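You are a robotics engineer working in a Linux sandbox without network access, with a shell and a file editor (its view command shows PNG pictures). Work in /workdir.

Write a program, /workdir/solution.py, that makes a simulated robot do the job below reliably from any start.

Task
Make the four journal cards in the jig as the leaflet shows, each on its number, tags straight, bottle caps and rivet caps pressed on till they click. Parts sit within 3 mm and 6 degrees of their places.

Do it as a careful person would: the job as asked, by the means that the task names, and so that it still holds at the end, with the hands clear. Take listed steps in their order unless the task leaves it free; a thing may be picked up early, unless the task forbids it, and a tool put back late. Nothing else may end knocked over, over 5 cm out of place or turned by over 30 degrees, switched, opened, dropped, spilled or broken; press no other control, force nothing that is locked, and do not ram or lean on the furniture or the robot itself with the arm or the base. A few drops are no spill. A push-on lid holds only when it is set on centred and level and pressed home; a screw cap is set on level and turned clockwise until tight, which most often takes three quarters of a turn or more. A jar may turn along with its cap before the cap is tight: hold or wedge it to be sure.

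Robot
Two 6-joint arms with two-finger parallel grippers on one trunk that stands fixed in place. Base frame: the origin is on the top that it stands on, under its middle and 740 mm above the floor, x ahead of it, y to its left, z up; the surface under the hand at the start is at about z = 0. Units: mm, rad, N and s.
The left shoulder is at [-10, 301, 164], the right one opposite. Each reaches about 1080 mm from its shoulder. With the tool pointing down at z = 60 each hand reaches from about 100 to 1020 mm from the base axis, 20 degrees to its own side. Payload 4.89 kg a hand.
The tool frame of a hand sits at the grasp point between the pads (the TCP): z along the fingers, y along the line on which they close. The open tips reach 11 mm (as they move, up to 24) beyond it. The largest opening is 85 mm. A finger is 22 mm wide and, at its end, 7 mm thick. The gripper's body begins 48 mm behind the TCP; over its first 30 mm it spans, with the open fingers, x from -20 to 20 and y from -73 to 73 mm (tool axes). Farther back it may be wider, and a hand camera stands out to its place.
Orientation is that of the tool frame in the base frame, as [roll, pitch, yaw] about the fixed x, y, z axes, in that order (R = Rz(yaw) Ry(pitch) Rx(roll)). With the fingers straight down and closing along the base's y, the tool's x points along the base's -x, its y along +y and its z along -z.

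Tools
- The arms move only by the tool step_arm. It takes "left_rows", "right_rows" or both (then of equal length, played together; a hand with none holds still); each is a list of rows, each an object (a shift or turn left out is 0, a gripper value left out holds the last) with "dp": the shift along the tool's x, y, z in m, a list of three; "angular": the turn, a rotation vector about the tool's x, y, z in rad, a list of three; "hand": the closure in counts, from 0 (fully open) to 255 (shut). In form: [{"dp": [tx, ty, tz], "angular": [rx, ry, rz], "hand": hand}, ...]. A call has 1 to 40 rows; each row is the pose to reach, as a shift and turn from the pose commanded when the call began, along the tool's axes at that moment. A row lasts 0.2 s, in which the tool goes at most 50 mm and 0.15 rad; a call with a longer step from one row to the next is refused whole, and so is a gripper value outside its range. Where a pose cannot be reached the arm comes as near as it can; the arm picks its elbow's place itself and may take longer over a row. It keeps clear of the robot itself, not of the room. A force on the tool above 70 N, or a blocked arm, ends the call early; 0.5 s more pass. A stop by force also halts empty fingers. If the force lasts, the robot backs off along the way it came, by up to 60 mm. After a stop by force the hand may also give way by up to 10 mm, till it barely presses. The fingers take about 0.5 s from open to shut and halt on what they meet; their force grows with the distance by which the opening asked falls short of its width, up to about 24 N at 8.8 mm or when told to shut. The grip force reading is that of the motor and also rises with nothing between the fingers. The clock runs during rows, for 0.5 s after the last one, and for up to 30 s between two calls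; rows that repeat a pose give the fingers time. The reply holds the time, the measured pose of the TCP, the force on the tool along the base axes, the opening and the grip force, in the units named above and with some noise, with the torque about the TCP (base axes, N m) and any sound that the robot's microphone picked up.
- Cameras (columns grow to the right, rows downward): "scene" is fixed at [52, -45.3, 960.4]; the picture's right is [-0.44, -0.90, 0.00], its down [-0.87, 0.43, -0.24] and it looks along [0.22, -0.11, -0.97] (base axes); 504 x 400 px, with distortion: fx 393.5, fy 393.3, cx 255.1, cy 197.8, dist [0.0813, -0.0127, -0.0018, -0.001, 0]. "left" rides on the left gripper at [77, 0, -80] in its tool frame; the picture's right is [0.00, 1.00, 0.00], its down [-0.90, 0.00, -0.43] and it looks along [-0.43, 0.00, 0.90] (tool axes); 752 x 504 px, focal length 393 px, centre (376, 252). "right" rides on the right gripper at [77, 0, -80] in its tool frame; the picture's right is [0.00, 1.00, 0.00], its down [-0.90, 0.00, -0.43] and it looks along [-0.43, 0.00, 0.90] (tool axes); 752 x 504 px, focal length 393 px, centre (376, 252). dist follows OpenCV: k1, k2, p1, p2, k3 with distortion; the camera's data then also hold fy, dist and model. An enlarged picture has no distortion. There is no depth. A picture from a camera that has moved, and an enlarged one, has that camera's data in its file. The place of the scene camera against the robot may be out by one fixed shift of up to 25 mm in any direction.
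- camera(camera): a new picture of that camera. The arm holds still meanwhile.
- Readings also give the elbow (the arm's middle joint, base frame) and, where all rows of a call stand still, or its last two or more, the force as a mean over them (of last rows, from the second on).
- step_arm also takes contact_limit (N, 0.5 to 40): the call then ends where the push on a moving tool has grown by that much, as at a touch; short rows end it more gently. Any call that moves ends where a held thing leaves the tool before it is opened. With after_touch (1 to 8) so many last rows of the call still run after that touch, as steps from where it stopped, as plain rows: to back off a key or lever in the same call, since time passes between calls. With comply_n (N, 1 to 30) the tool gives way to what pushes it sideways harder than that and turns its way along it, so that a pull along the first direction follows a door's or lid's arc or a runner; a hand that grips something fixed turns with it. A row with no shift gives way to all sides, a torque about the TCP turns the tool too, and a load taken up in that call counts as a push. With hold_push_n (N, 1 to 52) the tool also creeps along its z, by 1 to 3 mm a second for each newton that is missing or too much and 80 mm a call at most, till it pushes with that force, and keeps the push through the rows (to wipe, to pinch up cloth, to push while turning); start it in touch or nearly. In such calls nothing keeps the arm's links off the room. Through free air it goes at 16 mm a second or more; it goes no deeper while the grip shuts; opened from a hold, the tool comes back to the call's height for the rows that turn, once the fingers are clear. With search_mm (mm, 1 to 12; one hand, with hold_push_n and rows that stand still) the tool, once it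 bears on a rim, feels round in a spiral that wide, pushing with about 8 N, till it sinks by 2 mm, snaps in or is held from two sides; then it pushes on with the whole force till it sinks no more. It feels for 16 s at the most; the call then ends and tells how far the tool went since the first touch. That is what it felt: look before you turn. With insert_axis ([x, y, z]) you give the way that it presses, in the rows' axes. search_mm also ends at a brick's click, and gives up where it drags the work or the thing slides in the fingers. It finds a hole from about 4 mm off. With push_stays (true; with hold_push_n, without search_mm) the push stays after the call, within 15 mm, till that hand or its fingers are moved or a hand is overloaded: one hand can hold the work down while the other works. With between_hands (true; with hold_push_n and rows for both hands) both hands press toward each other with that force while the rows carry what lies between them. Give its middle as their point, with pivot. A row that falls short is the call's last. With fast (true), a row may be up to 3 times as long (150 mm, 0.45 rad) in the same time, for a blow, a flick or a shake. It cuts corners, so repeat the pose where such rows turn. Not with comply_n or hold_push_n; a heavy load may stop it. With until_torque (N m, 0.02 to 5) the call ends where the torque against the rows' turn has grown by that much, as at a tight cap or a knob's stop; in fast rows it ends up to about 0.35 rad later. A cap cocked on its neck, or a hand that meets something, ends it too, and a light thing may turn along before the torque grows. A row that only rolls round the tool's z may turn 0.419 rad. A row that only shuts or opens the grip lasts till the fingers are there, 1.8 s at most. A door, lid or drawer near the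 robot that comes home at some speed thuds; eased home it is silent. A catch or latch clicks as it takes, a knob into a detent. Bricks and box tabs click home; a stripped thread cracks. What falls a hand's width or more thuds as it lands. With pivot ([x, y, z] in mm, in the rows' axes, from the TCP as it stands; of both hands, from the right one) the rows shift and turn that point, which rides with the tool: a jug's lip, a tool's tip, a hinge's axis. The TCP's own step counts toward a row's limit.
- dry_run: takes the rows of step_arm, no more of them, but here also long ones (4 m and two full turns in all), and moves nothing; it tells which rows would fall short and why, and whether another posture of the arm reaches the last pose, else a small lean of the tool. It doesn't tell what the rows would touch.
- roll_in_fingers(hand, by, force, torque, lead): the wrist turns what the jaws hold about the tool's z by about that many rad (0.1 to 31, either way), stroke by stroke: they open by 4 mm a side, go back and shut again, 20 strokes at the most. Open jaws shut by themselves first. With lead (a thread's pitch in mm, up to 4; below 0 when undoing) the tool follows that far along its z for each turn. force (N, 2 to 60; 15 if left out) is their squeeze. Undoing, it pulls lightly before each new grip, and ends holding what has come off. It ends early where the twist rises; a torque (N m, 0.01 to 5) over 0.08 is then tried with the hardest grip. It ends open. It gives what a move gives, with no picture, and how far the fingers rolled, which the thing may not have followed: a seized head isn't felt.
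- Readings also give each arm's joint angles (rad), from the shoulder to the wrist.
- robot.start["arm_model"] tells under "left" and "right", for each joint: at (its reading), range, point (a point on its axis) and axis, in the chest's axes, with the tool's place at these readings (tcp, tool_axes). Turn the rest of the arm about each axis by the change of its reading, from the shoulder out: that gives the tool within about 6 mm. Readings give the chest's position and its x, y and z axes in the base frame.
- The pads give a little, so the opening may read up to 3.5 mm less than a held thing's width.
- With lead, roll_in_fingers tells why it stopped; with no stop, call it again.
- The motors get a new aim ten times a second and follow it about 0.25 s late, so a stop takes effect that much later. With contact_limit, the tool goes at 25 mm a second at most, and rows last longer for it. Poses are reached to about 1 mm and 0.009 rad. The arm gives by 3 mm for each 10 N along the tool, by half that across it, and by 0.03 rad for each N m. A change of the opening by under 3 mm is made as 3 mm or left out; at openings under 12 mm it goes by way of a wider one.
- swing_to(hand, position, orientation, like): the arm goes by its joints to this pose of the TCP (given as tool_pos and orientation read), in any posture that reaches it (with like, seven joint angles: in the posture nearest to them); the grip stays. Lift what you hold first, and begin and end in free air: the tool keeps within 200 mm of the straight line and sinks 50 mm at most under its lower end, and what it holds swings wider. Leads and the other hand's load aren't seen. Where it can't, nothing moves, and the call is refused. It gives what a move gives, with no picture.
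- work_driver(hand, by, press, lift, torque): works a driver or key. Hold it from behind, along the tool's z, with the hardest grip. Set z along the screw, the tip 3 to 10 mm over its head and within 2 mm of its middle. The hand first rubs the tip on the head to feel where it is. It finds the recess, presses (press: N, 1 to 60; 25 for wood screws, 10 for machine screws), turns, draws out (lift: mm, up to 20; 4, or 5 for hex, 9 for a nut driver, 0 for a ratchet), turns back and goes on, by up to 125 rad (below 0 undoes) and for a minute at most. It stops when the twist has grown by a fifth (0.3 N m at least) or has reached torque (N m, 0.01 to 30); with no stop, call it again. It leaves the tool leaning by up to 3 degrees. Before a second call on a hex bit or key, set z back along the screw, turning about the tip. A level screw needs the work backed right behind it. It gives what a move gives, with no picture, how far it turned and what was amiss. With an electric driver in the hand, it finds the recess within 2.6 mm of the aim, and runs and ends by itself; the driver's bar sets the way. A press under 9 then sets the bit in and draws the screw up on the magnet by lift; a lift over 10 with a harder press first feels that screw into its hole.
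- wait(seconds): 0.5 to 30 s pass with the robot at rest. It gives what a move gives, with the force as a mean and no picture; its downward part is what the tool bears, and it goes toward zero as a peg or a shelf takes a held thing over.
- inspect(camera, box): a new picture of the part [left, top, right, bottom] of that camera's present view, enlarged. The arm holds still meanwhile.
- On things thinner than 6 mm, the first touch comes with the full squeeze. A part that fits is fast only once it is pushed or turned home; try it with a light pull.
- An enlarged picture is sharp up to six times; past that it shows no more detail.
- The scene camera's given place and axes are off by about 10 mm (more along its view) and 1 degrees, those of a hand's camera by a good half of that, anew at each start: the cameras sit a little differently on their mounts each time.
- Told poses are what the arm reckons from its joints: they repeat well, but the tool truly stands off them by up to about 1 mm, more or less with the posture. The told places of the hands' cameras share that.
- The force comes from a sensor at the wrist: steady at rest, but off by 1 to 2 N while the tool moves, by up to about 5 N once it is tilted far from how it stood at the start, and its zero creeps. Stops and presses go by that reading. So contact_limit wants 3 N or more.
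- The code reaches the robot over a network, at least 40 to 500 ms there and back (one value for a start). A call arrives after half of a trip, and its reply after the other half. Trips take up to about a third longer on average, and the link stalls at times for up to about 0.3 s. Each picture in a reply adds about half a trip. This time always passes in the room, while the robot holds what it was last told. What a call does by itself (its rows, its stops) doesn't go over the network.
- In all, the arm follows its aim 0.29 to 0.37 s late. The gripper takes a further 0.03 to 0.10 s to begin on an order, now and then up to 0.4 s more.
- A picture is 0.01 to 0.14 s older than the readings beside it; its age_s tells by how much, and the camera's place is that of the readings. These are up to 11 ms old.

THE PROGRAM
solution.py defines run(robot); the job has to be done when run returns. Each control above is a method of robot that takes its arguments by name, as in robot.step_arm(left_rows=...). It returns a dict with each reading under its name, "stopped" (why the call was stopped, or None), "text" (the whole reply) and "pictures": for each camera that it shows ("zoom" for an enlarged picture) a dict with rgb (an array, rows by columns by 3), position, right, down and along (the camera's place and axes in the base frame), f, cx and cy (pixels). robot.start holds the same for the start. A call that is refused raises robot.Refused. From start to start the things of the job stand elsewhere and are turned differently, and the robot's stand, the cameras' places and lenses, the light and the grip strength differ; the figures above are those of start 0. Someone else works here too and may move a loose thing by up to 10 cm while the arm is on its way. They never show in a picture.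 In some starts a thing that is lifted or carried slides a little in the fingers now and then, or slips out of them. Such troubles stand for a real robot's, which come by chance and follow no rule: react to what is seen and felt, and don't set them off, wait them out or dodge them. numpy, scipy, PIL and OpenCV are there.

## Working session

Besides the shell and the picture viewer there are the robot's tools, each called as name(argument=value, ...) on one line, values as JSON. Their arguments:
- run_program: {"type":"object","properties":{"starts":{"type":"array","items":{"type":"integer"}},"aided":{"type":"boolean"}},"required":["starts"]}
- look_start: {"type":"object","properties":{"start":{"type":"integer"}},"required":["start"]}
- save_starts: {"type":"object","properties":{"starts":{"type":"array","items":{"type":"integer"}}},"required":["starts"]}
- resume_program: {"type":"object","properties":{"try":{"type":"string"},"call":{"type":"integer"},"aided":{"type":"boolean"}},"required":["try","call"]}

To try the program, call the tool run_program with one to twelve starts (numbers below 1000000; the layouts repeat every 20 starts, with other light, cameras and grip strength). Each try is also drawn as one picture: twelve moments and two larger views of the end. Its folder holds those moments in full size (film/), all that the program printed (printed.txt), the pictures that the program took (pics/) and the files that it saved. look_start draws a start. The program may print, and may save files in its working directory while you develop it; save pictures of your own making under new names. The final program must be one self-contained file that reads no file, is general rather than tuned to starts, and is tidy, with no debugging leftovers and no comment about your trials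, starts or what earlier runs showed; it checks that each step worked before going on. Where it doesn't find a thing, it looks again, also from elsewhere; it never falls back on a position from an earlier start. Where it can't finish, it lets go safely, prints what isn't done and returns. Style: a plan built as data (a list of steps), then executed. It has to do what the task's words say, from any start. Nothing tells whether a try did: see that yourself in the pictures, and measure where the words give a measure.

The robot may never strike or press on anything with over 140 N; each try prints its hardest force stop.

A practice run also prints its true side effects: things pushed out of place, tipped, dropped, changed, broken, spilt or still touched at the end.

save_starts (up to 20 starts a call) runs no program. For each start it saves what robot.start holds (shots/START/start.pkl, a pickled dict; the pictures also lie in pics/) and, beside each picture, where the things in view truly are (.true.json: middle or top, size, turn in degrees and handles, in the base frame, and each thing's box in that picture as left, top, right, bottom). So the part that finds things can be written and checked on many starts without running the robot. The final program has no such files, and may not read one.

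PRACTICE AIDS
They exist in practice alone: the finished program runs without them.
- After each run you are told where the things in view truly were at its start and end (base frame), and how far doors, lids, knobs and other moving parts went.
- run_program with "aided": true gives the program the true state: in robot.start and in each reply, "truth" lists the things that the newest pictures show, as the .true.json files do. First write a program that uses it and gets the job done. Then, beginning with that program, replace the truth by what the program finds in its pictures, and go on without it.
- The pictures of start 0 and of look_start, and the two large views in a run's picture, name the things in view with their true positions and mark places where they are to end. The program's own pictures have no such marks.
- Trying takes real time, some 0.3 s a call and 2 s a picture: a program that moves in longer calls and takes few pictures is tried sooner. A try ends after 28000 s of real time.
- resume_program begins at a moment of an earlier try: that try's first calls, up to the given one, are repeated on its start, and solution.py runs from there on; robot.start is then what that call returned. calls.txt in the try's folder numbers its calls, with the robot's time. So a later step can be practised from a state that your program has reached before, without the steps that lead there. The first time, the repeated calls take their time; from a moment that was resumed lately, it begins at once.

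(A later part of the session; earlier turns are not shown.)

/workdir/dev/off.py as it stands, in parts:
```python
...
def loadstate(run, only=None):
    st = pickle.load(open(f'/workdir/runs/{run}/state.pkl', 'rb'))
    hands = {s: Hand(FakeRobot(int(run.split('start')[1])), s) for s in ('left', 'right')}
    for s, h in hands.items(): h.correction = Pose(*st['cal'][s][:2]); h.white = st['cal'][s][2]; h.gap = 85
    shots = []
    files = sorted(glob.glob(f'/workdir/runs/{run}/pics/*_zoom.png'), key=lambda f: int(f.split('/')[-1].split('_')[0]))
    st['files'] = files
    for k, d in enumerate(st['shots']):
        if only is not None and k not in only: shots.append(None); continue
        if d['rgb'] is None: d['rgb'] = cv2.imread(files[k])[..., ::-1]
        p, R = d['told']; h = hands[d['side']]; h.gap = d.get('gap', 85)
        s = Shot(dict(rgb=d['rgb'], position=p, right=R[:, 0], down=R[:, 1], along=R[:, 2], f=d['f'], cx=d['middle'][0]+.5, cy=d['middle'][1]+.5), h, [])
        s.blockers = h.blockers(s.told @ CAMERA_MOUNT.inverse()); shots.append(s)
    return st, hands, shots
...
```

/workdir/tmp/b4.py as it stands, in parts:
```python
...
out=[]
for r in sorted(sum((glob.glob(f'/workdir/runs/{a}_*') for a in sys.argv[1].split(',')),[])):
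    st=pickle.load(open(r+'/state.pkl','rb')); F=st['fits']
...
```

run_program(starts=[200,201,202,203,204,205,206,207,208,209,210,211], aided=false)

```text
start 200: the program ran to its end; ended at 922 s after 541 calls; force stops 0; side effects: none; picture: runs/038_start200/film.png
truly, at the start (base frame, mm): number eight card middle [284.0, 146.0, 23.0], turned -83.0 degrees; yellow daisy middle [316.0, -337.0, 19.0], turned -90.0 degrees; wish tag middle [353.0, 143.0, 19.0], turned -83.0 degrees; number five card middle [198.0, 136.0, 23.0], turned -83.0 degrees; white daisy middle [452.0, -337.0, 19.0], turned -90.0 degrees; wish tag middle [363.0, 54.0, 19.0], turned -83.0 degrees; number three card middle [297.0, 35.0, 23.0], turned -83.0 degrees; orange daisy middle [248.0, -337.0, 19.0], turned -90.0 degrees; wish tag middle [402.0, 149.0, 19.0], turned -83.0 degrees; number nine card middle [211.0, 25.0, 23.0], turned -83.0 degrees; pink daisy middle [384.0, -337.0, 19.0], turned -90.0 degrees; wish tag middle [413.0, 60.0, 19.0], turned -83.0 degrees; navy bottle cap middle [248.0, -403.0, 19.0], turned -90.0 degrees; brass rivet cap middle [285.0, -440.0, 14.0], turned -152.0 degrees; navy bottle cap middle [316.0, -403.0, 19.0], turned -90.0 degrees; brass rivet cap middle [290.0, -507.0, 5.0], turned -166.0 degrees
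truly, at the end (base frame, mm): number eight card middle [382.0, -104.0, 26.0], turned -90.0 degrees; yellow daisy middle [382.0, -85.0, 25.0], turned -90.0 degrees; wish tag middle [274.0, -128.0, 25.0], turned -90.0 degrees; number five card middle [382.0, -215.0, 26.0], turned -90.0 degrees; white daisy middle [381.0, -194.0, 25.0], turned -90.0 degrees; wish tag middle [367.0, -127.0, 25.0], turned -89.0 degrees; number three card middle [289.0, -105.0, 26.0], turned -90.0 degrees; orange daisy middle [289.0, -85.0, 25.0], turned -90.0 degrees; wish tag middle [275.0, -238.0, 25.0], turned -90.0 degrees; number nine card middle [289.0, -215.0, 26.0], turned -90.0 degrees; pink daisy middle [290.0, -195.0, 25.0], turned -90.0 degrees; wish tag middle [367.0, -238.0, 25.0], turned -89.0 degrees; navy bottle cap middle [289.0, -85.0, 30.0], turned -91.0 degrees; brass rivet cap middle [274.0, -116.0, 31.0], turned 114.0 degrees; navy bottle cap middle [382.0, -195.0, 30.0], turned -90.0 degrees; brass rivet cap middle [274.0, -226.0, 31.0], turned 102.0 degrees
All four cards are made.

start 201: the program ran to its end; ended at 1114 s after 648 calls; force stops 0; side effects: none; picture: runs/038_start201/film.png
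truly, at the start (base frame, mm): number eight card middle [340.0, 145.0, 23.0], turned -85.0 degrees; yellow daisy middle [248.0, -324.0, 19.0], turned -95.0 degrees; wish tag middle [408.0, 140.0, 19.0], turned -85.0 degrees; number five card middle [254.0, 137.0, 23.0], turned -85.0 degrees; white daisy middle [383.0, -335.0, 19.0], turned -95.0 degrees; wish tag middle [416.0, 50.0, 19.0], turned -85.0 degrees; number three card middle [350.0, 33.0, 23.0], turned -85.0 degrees; orange daisy middle [180.0, -318.0, 19.0], turned -95.0 degrees; wish tag middle [458.0, 145.0, 19.0], turned -85.0 degrees; number nine card middle [264.0, 25.0, 23.0], turned -85.0 degrees; pink daisy middle [316.0, -329.0, 19.0], turned -95.0 degrees; wish tag middle [466.0, 55.0, 19.0], turned -85.0 degrees; navy bottle cap middle [175.0, -384.0, 19.0], turned -95.0 degrees; brass rivet cap middle [528.0, -420.0, 5.0], turned 73.0 degrees; navy bottle cap middle [242.0, -389.0, 19.0], turned -95.0 degrees; brass rivet cap middle [119.0, -160.0, 5.0], turned 22.0 degrees
truly, at the end (base frame, mm): number eight card middle [382.0, -105.0, 26.0], turned -90.0 degrees; yellow daisy middle [381.0, -85.0, 25.0], turned -90.0 degrees; wish tag middle [273.0, -128.0, 25.0], turned -90.0 degrees; number five card middle [381.0, -214.0, 26.0], turned -90.0 degrees; white daisy middle [381.0, -194.0, 25.0], turned -90.0 degrees; wish tag middle [366.0, -128.0, 25.0], turned -91.0 degrees; number three card middle [289.0, -105.0, 26.0], turned -90.0 degrees; orange daisy middle [289.0, -85.0, 25.0], turned -90.0 degrees; wish tag middle [274.0, -237.0, 25.0], turned -90.0 degrees; number nine card middle [290.0, -215.0, 26.0], turned -90.0 degrees; pink daisy middle [290.0, -194.0, 25.0],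 turned -89.0 degrees; wish tag middle [367.0, -237.0, 25.0], turned -89.0 degrees; navy bottle cap middle [290.0, -195.0, 30.0], turned -91.0 degrees; brass rivet cap middle [274.0, -116.0, 31.0], turned -13.0 degrees; navy bottle cap middle [289.0, -85.0, 30.0], turned -90.0 degrees; brass rivet cap middle [275.0, -226.0, 31.0], turned -61.0 degrees
All four cards are made.

start 202: the program ran to its end; ended at 1457 s after 662 calls; force stops 0; side effects: none; picture: runs/038_start202/film.png
truly, at the start (base frame, mm): number eight card middle [356.0, 151.0, 23.0], turned -91.0 degrees; yellow daisy middle [316.0, -337.0, 19.0], turned -90.0 degrees; wish tag middle [424.0, 139.0, 19.0], turned -91.0 degrees; number five card middle [270.0, 152.0, 23.0], turned -91.0 degrees; white daisy middle [452.0, -337.0, 19.0], turned -90.0 degrees; wish tag middle [423.0, 49.0, 19.0], turned -91.0 degrees; number three card middle [355.0, 39.0, 23.0], turned -91.0 degrees; orange daisy middle [248.0, -337.0, 19.0], turned -90.0 degrees; wish tag middle [474.0, 139.0, 19.0], turned -91.0 degrees; number nine card middle [269.0, 40.0, 23.0], turned -91.0 degrees; pink daisy middle [384.0, -337.0, 19.0], turned -90.0 degrees; wish tag middle [473.0, 49.0, 19.0], turned -91.0 degrees; navy bottle cap middle [248.0, -403.0, 19.0], turned -90.0 degrees; navy bottle cap middle [316.0, -403.0, 19.0], turned -90.0 degrees; brass rivet cap middle [472.0, -248.0, 5.0], turned 79.0 degrees; navy bottle cap middle [384.0, -403.0, 19.0], turned -90.0 degrees
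truly, at the end (base frame, mm): number eight card middle [382.0, -104.0, 26.0], turned -90.0 degrees; yellow daisy middle [381.0, -84.0, 25.0], turned -90.0 degrees; wish tag middle [274.0, -128.0, 25.0], turned -91.0 degrees; number five card middle [381.0, -214.0, 26.0], turned -90.0 degrees; white daisy middle [381.0, -193.0, 25.0], turned -89.0 degrees; wish tag middle [367.0, -127.0, 25.0], turned -89.0 degrees; number three card middle [289.0, -104.0, 26.0], turned -90.0 degrees; orange daisy middle [289.0, -84.0, 25.0], turned -90.0 degrees; wish tag middle [275.0, -238.0, 25.0], turned -89.0 degrees; number nine card middle [290.0, -215.0, 26.0], turned -90.0 degrees; pink daisy middle [290.0, -194.0, 25.0], turned -90.0 degrees; wish tag middle [367.0, -237.0, 25.0], turned -89.0 degrees; navy bottle cap middle [289.0, -84.0, 30.0], turned -87.0 degrees; brass rivet cap middle [366.0, -225.0, 31.0], turned -136.0 degrees; navy bottle cap middle [381.0, -194.0, 30.0], turned -90.0 degrees; brass rivet cap middle [367.0, -115.0, 31.0], turned -12.0 degrees
All four cards are made.

start 203: the program ran to its end; ended at 1341 s after 631 calls; force stops 0; side effects: none; picture: runs/038_start203/film.png
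truly, at the start (base frame, mm): number eight card middle [279.0, 137.0, 23.0], turned -87.0 degrees; yellow daisy middle [316.0, -337.0, 19.0], turned -90.0 degrees; wish tag middle [347.0, 129.0, 19.0], turned -87.0 degrees; number five card middle [193.0, 133.0, 23.0], turned -87.0 degrees; white daisy middle [452.0, -337.0, 19.0], turned -90.0 degrees; wish tag middle [351.0, 39.0, 19.0], turned -87.0 degrees; number three card middle [284.0, 25.0, 23.0], turned -87.0 degrees; orange daisy middle [248.0, -337.0, 19.0], turned -90.0 degrees; wish tag middle [397.0, 131.0, 19.0], turned -87.0 degrees; number nine card middle [198.0, 21.0, 23.0], turned -87.0 degrees; pink daisy middle [384.0, -337.0, 19.0], turned -90.0 degrees; wish tag middle [401.0, 41.0, 19.0], turned -87.0 degrees; navy bottle cap middle [248.0, -403.0, 19.0], turned -90.0 degrees; brass rivet cap middle [493.0, -183.0, 5.0], turned 70.0 degrees; navy bottle cap middle [316.0, -403.0, 19.0], turned -90.0 degrees; brass rivet cap middle [490.0, -282.0, 5.0], turned -145.0 degrees
truly, at the end (base frame, mm): number eight card middle [382.0, -105.0, 26.0], turned -90.0 degrees; yellow daisy middle [382.0, -85.0, 25.0], turned -90.0 degrees; wish tag middle [274.0, -127.0, 25.0], turned -90.0 degrees; number five card middle [381.0, -215.0, 26.0], turned -90.0 degrees; white daisy middle [381.0, -195.0, 25.0], turned -90.0 degrees; wish tag middle [367.0, -128.0, 25.0], turned -90.0 degrees; number three card middle [289.0, -105.0, 26.0], turned -90.0 degrees; orange daisy middle [288.0, -85.0, 25.0], turned -91.0 degrees; wish tag middle [273.0, -238.0, 25.0], turned -91.0 degrees; number nine card middle [289.0, -215.0, 26.0], turned -90.0 degrees; pink daisy middle [288.0, -195.0, 25.0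], turned -90.0 degrees; wish tag middle [365.0, -238.0, 25.0], turned -91.0 degrees; navy bottle cap middle [289.0, -85.0, 30.0], turned -90.0 degrees; brass rivet cap middle [367.0, -116.0, 31.0], turned -20.0 degrees; navy bottle cap middle [381.0, -195.0, 30.0], turned -90.0 degrees; brass rivet cap middle [366.0, -226.0, 31.0], turned 123.0 degrees
All four cards are made.

start 204: the program ran to its end; ended at 1173 s after 647 calls; force stops 0; side effects: none; picture: runs/038_start204/film.png
truly, at the start (base frame, mm): number eight card middle [289.0, 141.0, 23.0], turned -85.0 degrees; yellow daisy middle [281.0, -353.0, 19.0], turned -94.0 degrees; wish tag middle [358.0, 136.0, 19.0], turned -85.0 degrees; number five card middle [204.0, 134.0, 23.0], turned -85.0 degrees; white daisy middle [416.0, -362.0, 19.0], turned -94.0 degrees; wish tag middle [366.0, 46.0, 19.0], turned -85.0 degrees; number three card middle [299.0, 30.0, 23.0], turned -85.0 degrees; orange daisy middle [213.0, -348.0, 19.0], turned -94.0 degrees; wish tag middle [408.0, 140.0, 19.0], turned -85.0 degrees; number nine card middle [214.0, 22.0, 23.0], turned -85.0 degrees; pink daisy middle [348.0, -357.0, 19.0], turned -94.0 degrees; wish tag middle [416.0, 51.0, 19.0], turned -85.0 degrees; navy bottle cap middle [208.0, -414.0, 19.0], turned -94.0 degrees; brass rivet cap middle [528.0, -446.0, 5.0], turned 47.0 degrees; navy bottle cap middle [276.0, -419.0, 19.0], turned -94.0 degrees; brass rivet cap middle [457.0, -121.0, 5.0], turned -88.0 degrees
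truly, at the end (base frame, mm): number eight card middle [381.0, -105.0, 26.0], turned -90.0 degrees; yellow daisy middle [381.0, -84.0, 25.0], turned -91.0 degrees; wish tag middle [275.0, -128.0, 25.0], turned -89.0 degrees; number five card middle [381.0, -214.0, 26.0], turned -90.0 degrees; white daisy middle [382.0, -194.0, 25.0], turned -91.0 degrees; wish tag middle [367.0, -128.0, 25.0], turned -90.0 degrees; number three card middle [289.0, -105.0, 26.0], turned -90.0 degrees; orange daisy middle [289.0, -85.0, 25.0], turned -60.0 degrees; wish tag middle [275.0, -237.0, 25.0], turned -89.0 degrees; number nine card middle [289.0, -214.0, 26.0], turned -90.0 degrees; pink daisy middle [289.0, -194.0, 25.0], turned -90.0 degrees; wish tag middle [367.0, -237.0, 25.0], turned -90.0 degrees; navy bottle cap middle [289.0, -194.0, 30.0], turned -69.0 degrees; brass rivet cap middle [274.0, -225.0, 31.0], turned -44.0 degrees; navy bottle cap middle [289.0, -85.0, 30.0], turned -91.0 degrees; brass rivet cap middle [366.0, -116.0, 31.0], turned -174.0 degrees
All four cards are made.

start 205: the program ran to its end; ended at 1093 s after 642 calls; force stops 0; side effects: none; picture: runs/038_start205/film.png
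truly, at the start (base frame, mm): number eight card middle [312.0, -45.0, 23.0], turned -96.0 degrees; yellow daisy middle [325.0, -563.0, 19.0], turned -85.0 degrees; wish tag middle [378.0, -63.0, 19.0], turned -96.0 degrees; number five card middle [226.0, -37.0, 23.0], turned -96.0 degrees; white daisy middle [460.0, -551.0, 19.0], turned -85.0 degrees; wish tag middle [369.0, -153.0, 19.0], turned -96.0 degrees; number three card middle [301.0, -157.0, 23.0], turned -96.0 degrees; orange daisy middle [257.0, -569.0, 19.0], turned -85.0 degrees; wish tag middle [428.0, -68.0, 19.0], turned -96.0 degrees; number nine card middle [215.0, -148.0, 23.0], turned -96.0 degrees; pink daisy middle [392.0, -557.0, 19.0], turned -85.0 degrees; wish tag middle [419.0, -158.0, 19.0], turned -96.0 degrees; navy bottle cap middle [263.0, -635.0, 19.0], turned -85.0 degrees; brass rivet cap middle [420.0, -671.0, 14.0], turned -95.0 degrees; navy bottle cap middle [330.0, -629.0, 19.0], turned -85.0 degrees; brass rivet cap middle [147.0, -638.0, 5.0], turned -38.0 degrees
truly, at the end (base frame, mm): number eight card middle [381.0, -304.0, 26.0], turned -90.0 degrees; yellow daisy middle [381.0, -284.0, 25.0], turned -90.0 degrees; wish tag middle [274.0, -328.0, 25.0], turned -90.0 degrees; number five card middle [381.0, -414.0, 26.0], turned -90.0 degrees; white daisy middle [382.0, -394.0, 25.0], turned -90.0 degrees; wish tag middle [367.0, -327.0, 25.0], turned -89.0 degrees; number three card middle [290.0, -305.0, 26.0], turned -90.0 degrees; orange daisy middle [290.0, -285.0, 25.0], turned -91.0 degrees; wish tag middle [274.0, -437.0, 25.0], turned -89.0 degrees; number nine card middle [290.0, -414.0, 26.0], turned -90.0 degrees; pink daisy middle [290.0, -394.0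, 25.0], turned -90.0 degrees; wish tag middle [366.0, -437.0, 25.0], turned -90.0 degrees; navy bottle cap middle [290.0, -394.0, 30.0], turned -90.0 degrees; brass rivet cap middle [366.0, -425.0, 31.0], turned 175.0 degrees; navy bottle cap middle [290.0, -285.0, 30.0], turned -94.0 degrees; brass rivet cap middle [275.0, -316.0, 31.0], turned 71.0 degrees
All four cards are made.

start 206: the program ran to its end; ended at 1124 s after 552 calls; force stops 0; side effects: none; picture: runs/038_start206/film.png
truly, at the start (base frame, mm): number eight card middle [222.0, 143.0, 23.0], turned -90.0 degrees; yellow daisy middle [241.0, -340.0, 19.0], turned -86.0 degrees; wish tag middle [290.0, 133.0, 19.0], turned -90.0 degrees; number five card middle [136.0, 143.0, 23.0], turned -90.0 degrees; white daisy middle [377.0, -330.0, 19.0], turned -86.0 degrees; wish tag middle [290.0, 43.0, 19.0], turned -90.0 degrees; number three card middle [223.0, 31.0, 23.0], turned -90.0 degrees; orange daisy middle [173.0, -345.0, 19.0], turned -86.0 degrees; wish tag middle [340.0, 133.0, 19.0], turned -90.0 degrees; number nine card middle [137.0, 31.0, 23.0], turned -90.0 degrees; pink daisy middle [309.0, -335.0, 19.0], turned -86.0 degrees; wish tag middle [340.0, 43.0, 19.0], turned -90.0 degrees; navy bottle cap middle [178.0, -411.0, 19.0], turned -86.0 degrees; brass rivet cap middle [206.0, -250.0, 5.0], turned -172.0 degrees; navy bottle cap middle [246.0, -406.0, 19.0], turned -86.0 degrees; brass rivet cap middle [473.0, -190.0, 5.0], turned -113.0 degrees
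truly, at the end (base frame, mm): number eight card middle [382.0, -105.0, 26.0], turned -90.0 degrees; yellow daisy middle [382.0, -85.0, 25.0], turned -89.0 degrees; wish tag middle [275.0, -128.0, 25.0], turned -90.0 degrees; number five card middle [381.0, -215.0, 26.0], turned -90.0 degrees; white daisy middle [381.0, -194.0, 25.0], turned -91.0 degrees; wish tag middle [367.0, -237.0, 25.0], turned -89.0 degrees; number three card middle [290.0, -105.0, 26.0], turned -90.0 degrees; orange daisy middle [290.0, -85.0, 25.0], turned -91.0 degrees; wish tag middle [275.0, -238.0, 25.0], turned -89.0 degrees; number nine card middle [290.0, -215.0, 26.0], turned -90.0 degrees; pink daisy middle [289.0, -195.0, 25.0], turned -91.0 degrees; wish tag middle [367.0, -128.0, 25.0], turned -89.0 degrees; navy bottle cap middle [290.0, -195.0, 30.0], turned -87.0 degrees; brass rivet cap middle [366.0, -226.0, 31.0], turned 101.0 degrees; navy bottle cap middle [290.0, -85.0, 30.0], turned -86.0 degrees; brass rivet cap middle [367.0, -116.0, 31.0], turned 156.0 degrees
All four cards are made.

start 207: the program ran to its end; ended at 1190 s after 621 calls; force stops 0; side effects: none; picture: runs/038_start207/film.png
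truly, at the start (base frame, mm): number eight card middle [347.0, 150.0, 23.0], turned -94.0 degrees; yellow daisy middle [325.0, -324.0, 19.0], turned -92.0 degrees; wish tag middle [415.0, 135.0, 19.0], turned -94.0 degrees; number five card middle [262.0, 156.0, 23.0], turned -94.0 degrees; white daisy middle [461.0, -329.0, 19.0], turned -92.0 degrees; wish tag middle [409.0, 45.0, 19.0], turned -94.0 degrees; number three card middle [340.0, 38.0, 23.0], turned -94.0 degrees; orange daisy middle [257.0, -322.0, 19.0], turned -92.0 degrees; wish tag middle [464.0, 131.0, 19.0], turned -94.0 degrees; number nine card middle [254.0, 44.0, 23.0], turned -94.0 degrees; pink daisy middle [393.0, -327.0, 19.0], turned -92.0 degrees; wish tag middle [458.0, 41.0, 19.0], turned -94.0 degrees; navy bottle cap middle [255.0, -388.0, 19.0], turned -92.0 degrees; navy bottle cap middle [323.0, -390.0, 19.0], turned -92.0 degrees; brass rivet cap middle [445.0, -525.0, 5.0], turned 75.0 degrees; navy bottle cap middle [391.0, -393.0, 19.0], turned -92.0 degrees
truly, at the end (base frame, mm): number eight card middle [381.0, -105.0, 26.0], turned -90.0 degrees; yellow daisy middle [381.0, -85.0, 25.0], turned -91.0 degrees; wish tag middle [273.0, -127.0, 25.0], turned -92.0 degrees; number five card middle [381.0, -215.0, 26.0], turned -90.0 degrees; white daisy middle [382.0, -194.0, 25.0], turned -90.0 degrees; wish tag middle [366.0, -127.0, 25.0], turned -91.0 degrees; number three card middle [289.0, -104.0, 26.0], turned -90.0 degrees; orange daisy middle [288.0, -84.0, 25.0], turned -90.0 degrees; wish tag middle [274.0, -238.0, 25.0], turned -90.0 degrees; number nine card middle [290.0, -215.0, 26.0], turned -90.0 degrees; pink daisy middle [289.0, -195.0, 25.0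], turned -90.0 degrees; wish tag middle [366.0, -238.0, 25.0], turned -92.0 degrees; navy bottle cap middle [289.0, -84.0, 30.0], turned -178.0 degrees; brass rivet cap middle [366.0, -116.0, 31.0], turned -110.0 degrees; navy bottle cap middle [381.0, -195.0, 30.0], turned -94.0 degrees; brass rivet cap middle [275.0, -226.0, 31.0], turned -13.0 degrees
All four cards are made.

start 208: the program ran to its end; ended at 1218 s after 563 calls; force stops 0; side effects: none; picture: runs/038_start208/film.png
truly, at the start (base frame, mm): number eight card middle [314.0, -144.0, 23.0], turned -94.0 degrees; yellow daisy middle [235.0, -652.0, 19.0], turned -96.0 degrees; wish tag middle [381.0, -160.0, 19.0], turned -94.0 degrees; number five card middle [228.0, -138.0, 23.0], turned -94.0 degrees; white daisy middle [370.0, -667.0, 19.0], turned -96.0 degrees; wish tag middle [374.0, -250.0, 19.0], turned -94.0 degrees; number three card middle [306.0, -256.0, 23.0], turned -94.0 degrees; orange daisy middle [167.0, -645.0, 19.0], turned -96.0 degrees; wish tag middle [431.0, -164.0, 19.0], turned -94.0 degrees; number nine card middle [220.0, -250.0, 23.0], turned -94.0 degrees; pink daisy middle [302.0, -660.0, 19.0], turned -96.0 degrees; wish tag middle [424.0, -254.0, 19.0], turned -94.0 degrees; navy bottle cap middle [160.0, -711.0, 19.0], turned -96.0 degrees; brass rivet cap middle [212.0, -425.0, 5.0], turned -17.0 degrees; navy bottle cap middle [227.0, -718.0, 19.0], turned -96.0 degrees; brass rivet cap middle [442.0, -665.0, 5.0], turned -108.0 degrees
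truly, at the end (base frame, mm): number eight card middle [382.0, -405.0, 26.0], turned -90.0 degrees; yellow daisy middle [382.0, -384.0, 25.0], turned -90.0 degrees; wish tag middle [274.0, -427.0, 25.0], turned -91.0 degrees; number five card middle [382.0, -515.0, 26.0], turned -90.0 degrees; white daisy middle [382.0, -495.0, 25.0], turned -91.0 degrees; wish tag middle [366.0, -428.0, 25.0], turned -91.0 degrees; number three card middle [290.0, -405.0, 26.0], turned -90.0 degrees; orange daisy middle [290.0, -384.0, 25.0], turned -89.0 degrees; wish tag middle [275.0, -538.0, 25.0], turned -90.0 degrees; number nine card middle [290.0, -515.0, 26.0], turned -90.0 degrees; pink daisy middle [289.0, -495.0, 25.0], turned -89.0 degrees; wish tag middle [366.0, -538.0, 25.0], turned -90.0 degrees; navy bottle cap middle [290.0, -495.0, 30.0], turned -87.0 degrees; brass rivet cap middle [275.0, -416.0, 31.0], turned 11.0 degrees; navy bottle cap middle [290.0, -385.0, 30.0], turned -88.0 degrees; brass rivet cap middle [275.0, -526.0, 31.0], turned 164.0 degrees
All four cards are made.

start 209: the program ran to its end; ended at 1481 s after 763 calls; force stops 0; side effects: none; picture: runs/038_start209/film.png
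truly, at the start (base frame, mm): number eight card middle [365.0, -59.0, 23.0], turned -94.0 degrees; yellow daisy middle [335.0, -565.0, 19.0], turned -90.0 degrees; wish tag middle [432.0, -74.0, 19.0], turned -94.0 degrees; number five card middle [280.0, -52.0, 23.0], turned -94.0 degrees; white daisy middle [471.0, -564.0, 19.0], turned -90.0 degrees; wish tag middle [426.0, -164.0, 19.0], turned -94.0 degrees; number three card middle [357.0, -170.0, 23.0], turned -94.0 degrees; orange daisy middle [267.0, -566.0, 19.0], turned -90.0 degrees; wish tag middle [482.0, -78.0, 19.0], turned -94.0 degrees; number nine card middle [271.0, -164.0, 23.0], turned -94.0 degrees; pink daisy middle [403.0, -565.0, 19.0], turned -90.0 degrees; wish tag middle [476.0, -168.0, 19.0], turned -94.0 degrees; navy bottle cap middle [267.0, -632.0, 19.0], turned -90.0 degrees; brass rivet cap middle [567.0, -673.0, 5.0], turned -81.0 degrees; navy bottle cap middle [335.0, -631.0, 19.0], turned -90.0 degrees; brass rivet cap middle [308.0, -670.0, 14.0], turned 58.0 degrees
truly, at the end (base frame, mm): number eight card middle [381.0, -304.0, 26.0], turned -90.0 degrees; yellow daisy middle [381.0, -284.0, 25.0], turned -91.0 degrees; wish tag middle [274.0, -328.0, 25.0], turned -90.0 degrees; number five card middle [381.0, -414.0, 26.0], turned -90.0 degrees; white daisy middle [381.0, -394.0, 25.0], turned -90.0 degrees; wish tag middle [367.0, -327.0, 25.0], turned -88.0 degrees; number three card middle [290.0, -305.0, 26.0], turned -90.0 degrees; orange daisy middle [289.0, -285.0, 25.0], turned -89.0 degrees; wish tag middle [275.0, -438.0, 25.0], turned -89.0 degrees; number nine card middle [290.0, -415.0, 26.0], turned -90.0 degrees; pink daisy middle [290.0, -395.0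, 25.0], turned -90.0 degrees; wish tag middle [366.0, -438.0, 25.0], turned -89.0 degrees; navy bottle cap middle [290.0, -285.0, 30.0], turned -90.0 degrees; brass rivet cap middle [275.0, -426.0, 31.0], turned -167.0 degrees; navy bottle cap middle [381.0, -394.0, 30.0], turned -104.0 degrees; brass rivet cap middle [366.0, -425.0, 31.0], turned -139.0 degrees
All four cards are made.

start 210: the program ran to its end; ended at 1216 s after 614 calls; force stops 0; side effects: none; picture: runs/038_start210/film.png
truly, at the start (base frame, mm): number eight card middle [337.0, -139.0, 23.0], turned -91.0 degrees; yellow daisy middle [316.0, -637.0, 19.0], turned -90.0 degrees; wish tag middle [405.0, -152.0, 19.0], turned -91.0 degrees; number five card middle [251.0, -138.0, 23.0], turned -91.0 degrees; white daisy middle [452.0, -637.0, 19.0], turned -90.0 degrees; wish tag middle [403.0, -242.0, 19.0], turned -91.0 degrees; number three card middle [334.0, -251.0, 23.0], turned -91.0 degrees; orange daisy middle [248.0, -637.0, 19.0], turned -90.0 degrees; wish tag middle [455.0, -153.0, 19.0], turned -91.0 degrees; number nine card middle [249.0, -250.0, 23.0], turned -91.0 degrees; pink daisy middle [384.0, -637.0, 19.0], turned -90.0 degrees; wish tag middle [453.0, -243.0, 19.0], turned -91.0 degrees; navy bottle cap middle [248.0, -703.0, 19.0], turned -90.0 degrees; brass rivet cap middle [495.0, -532.0, 5.0], turned 148.0 degrees; navy bottle cap middle [316.0, -703.0, 19.0], turned -90.0 degrees; brass rivet cap middle [423.0, -769.0, 14.0], turned 41.0 degrees
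truly, at the end (base frame, mm): number eight card middle [382.0, -405.0, 26.0], turned -90.0 degrees; yellow daisy middle [381.0, -385.0, 25.0], turned -89.0 degrees; wish tag middle [274.0, -428.0, 25.0], turned -90.0 degrees; number five card middle [382.0, -514.0, 26.0], turned -90.0 degrees; white daisy middle [382.0, -495.0, 25.0], turned -91.0 degrees; wish tag middle [367.0, -428.0, 25.0], turned -90.0 degrees; number three card middle [290.0, -405.0, 26.0], turned -90.0 degrees; orange daisy middle [290.0, -385.0, 25.0], turned -91.0 degrees; wish tag middle [274.0, -538.0, 25.0], turned -90.0 degrees; number nine card middle [289.0, -514.0, 26.0], turned -90.0 degrees; pink daisy middle [289.0, -495.0, 25.0], turned -90.0 degrees; wish tag middle [368.0, -538.0, 25.0], turned -88.0 degrees; navy bottle cap middle [290.0, -385.0, 30.0], turned -92.0 degrees; brass rivet cap middle [367.0, -416.0, 31.0], turned 56.0 degrees; navy bottle cap middle [382.0, -494.0, 30.0], turned -90.0 degrees; brass rivet cap middle [367.0, -525.0, 31.0], turned -49.0 degrees
All four cards are made.

start 211: the program ran to its end; ended at 1130 s after 586 calls; force stops 0; side effects: none; picture: runs/038_start211/film.png
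truly, at the start (base frame, mm): number eight card middle [355.0, -151.0, 23.0], turned -88.0 degrees; yellow daisy middle [316.0, -637.0, 19.0], turned -90.0 degrees; wish tag middle [423.0, -160.0, 19.0], turned -88.0 degrees; number five card middle [269.0, -154.0, 23.0], turned -88.0 degrees; white daisy middle [452.0, -637.0, 19.0], turned -90.0 degrees; wish tag middle [426.0, -250.0, 19.0], turned -88.0 degrees; number three card middle [359.0, -263.0, 23.0], turned -88.0 degrees; orange daisy middle [248.0, -637.0, 19.0], turned -90.0 degrees; wish tag middle [473.0, -159.0, 19.0], turned -88.0 degrees; number nine card middle [273.0, -266.0, 23.0], turned -88.0 degrees; pink daisy middle [384.0, -637.0, 19.0], turned -90.0 degrees; wish tag middle [476.0, -249.0, 19.0], turned -88.0 degrees; navy bottle cap middle [248.0, -703.0, 19.0], turned -90.0 degrees; brass rivet cap middle [465.0, -583.0, 5.0], turned 103.0 degrees; navy bottle cap middle [316.0, -703.0, 19.0], turned -90.0 degrees; brass rivet cap middle [173.0, -717.0, 5.0], turned -175.0 degrees
truly, at the end (base frame, mm): number eight card middle [381.0, -404.0, 26.0], turned -90.0 degrees; yellow daisy middle [382.0, -384.0, 25.0], turned -91.0 degrees; wish tag middle [274.0, -427.0, 25.0], turned -91.0 degrees; number five card middle [382.0, -515.0, 26.0], turned -90.0 degrees; white daisy middle [382.0, -495.0, 25.0], turned -90.0 degrees; wish tag middle [366.0, -428.0, 25.0], turned -91.0 degrees; number three card middle [289.0, -404.0, 26.0], turned -90.0 degrees; orange daisy middle [289.0, -384.0, 25.0], turned -90.0 degrees; wish tag middle [274.0, -537.0, 25.0], turned -90.0 degrees; number nine card middle [289.0, -514.0, 26.0], turned -90.0 degrees; pink daisy middle [289.0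, -494.0, 25.0], turned -90.0 degrees; wish tag middle [367.0, -538.0, 25.0], turned -89.0 degrees; navy bottle cap middle [289.0, -384.0, 30.0], turned -77.0 degrees; brass rivet cap middle [367.0, -526.0, 31.0], turned 14.0 degrees; navy bottle cap middle [382.0, -495.0, 30.0], turned -89.0 degrees; brass rivet cap middle [274.0, -525.0, 31.0], turned 96.0 degrees
All four cards are made.
```

```bash
cd /workdir && cp solution.py tmp/final_v38.py && rm -rf src_v38 && cp -r src src_v38 && ls runs/038_start200 runs/038_start200/film | head -40; ls runs/038_start200/pics | tail -5; tail -5 runs/038_start200/calls.txt | cut -c1-200; grep -c "" runs/038_start200/calls.txt; grep -il "snap" runs/038_start200/*.txt
```

```text
runs/038_start200:
calls.txt
film
film.png
pics
printed.txt
solution.py

runs/038_start200/film:
00_0s.png
01_48s.png
02_71s.png
03_128s.png
04_163s.png
05_234s.png
06_290s.png
07_401s.png
08_495s.png
09_678s.png
10_796s.png
11_922s.png
586_zoom.png
588_zoom.json
588_zoom.png
590_zoom.json
590_zoom.png
537 907.1 s inspect
538 913.7 s step_arm
539 913.8 s inspect
540 920.4 s step_arm
541 921.6 s step_arm
541
```

View /workdir/runs/038_start200/film.png

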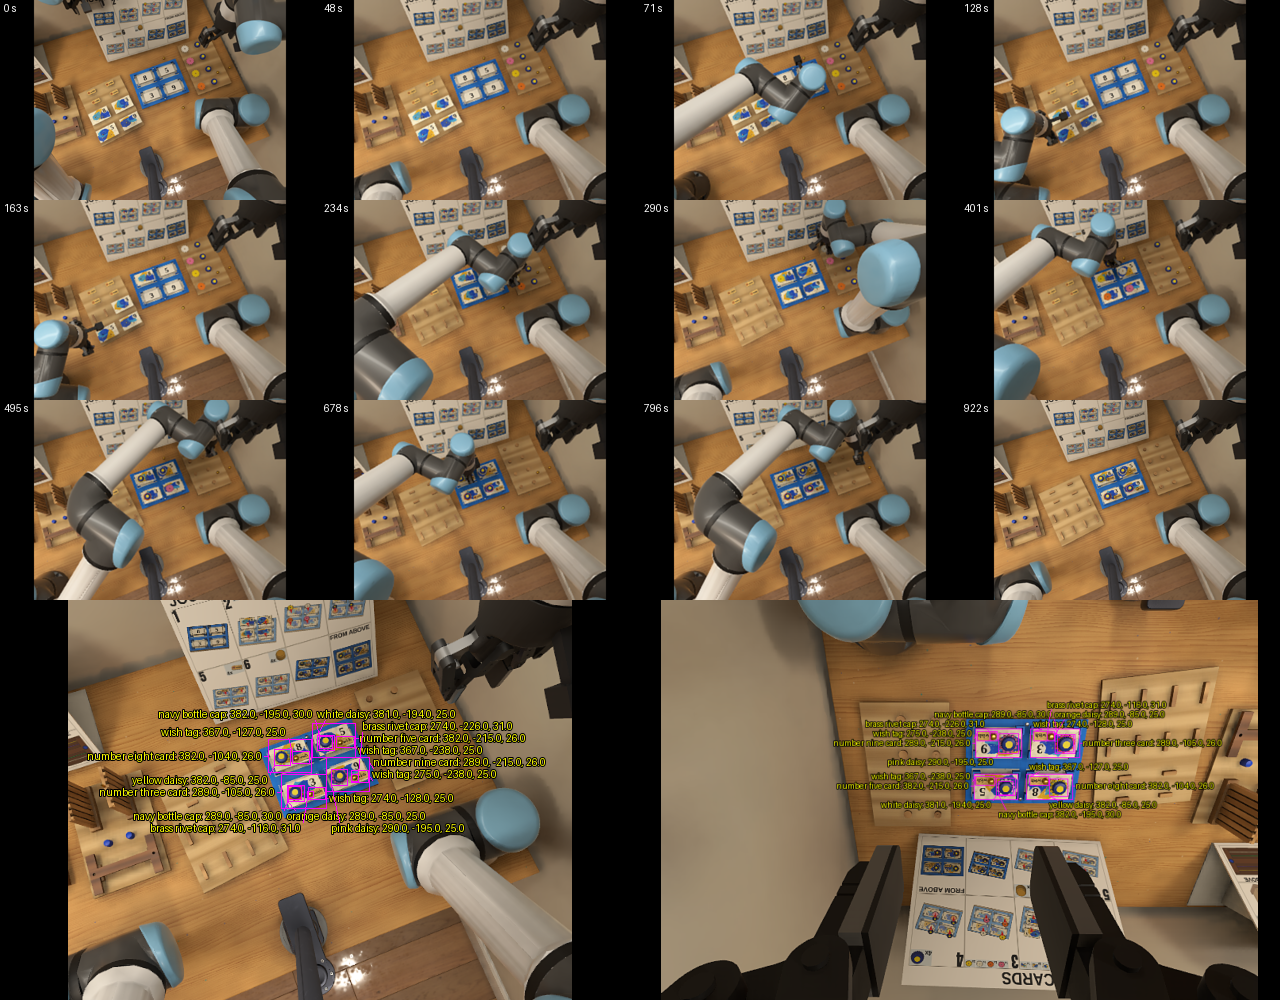

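```bash
cd /workdir && cat > dev/endsheet.py <<'EOF'
import sys, glob, cv2, numpy as np
runs = [d for a in sys.argv[2:] for d in sorted(glob.glob(f'/workdir/runs/{a}'))]
rows = []
for d in runs:
    fs = sorted(glob.glob(d + '/pics/*_zoom.png'), key=lambda f: int(f.split('/')[-1].split('_')[0]))[-16:]
    ims = []
    for f in fs[::4]:
        im = cv2.imread(f); h, w = im.shape[:2]; s = min(h, w); im = im[(h-s)//2:(h+s)//2, (w-s)//2:(w+s)//2]
        m = int(s*0.08); im = cv2.resize(im[m:s-m, m:s-m], (230, 230), interpolation=cv2.INTER_AREA); ims.append(im)
    cv2.putText(ims[0], d.split('start')[1], (4, 18), 0, 0.6, (0, 255, 0), 2)
    rows.append(np.hstack(ims))
if len(rows) % 2: rows.append(rows[0]*0)
cv2.imwrite(sys.argv[1], np.vstack([np.hstack([a, np.zeros((230, 12, 3), np.uint8), b]) for a, b in zip(rows[::2], rows[1::2])]))
EOF
python dev/endsheet.py tmp/a.png '038_*'
```

```text
(no output)
```

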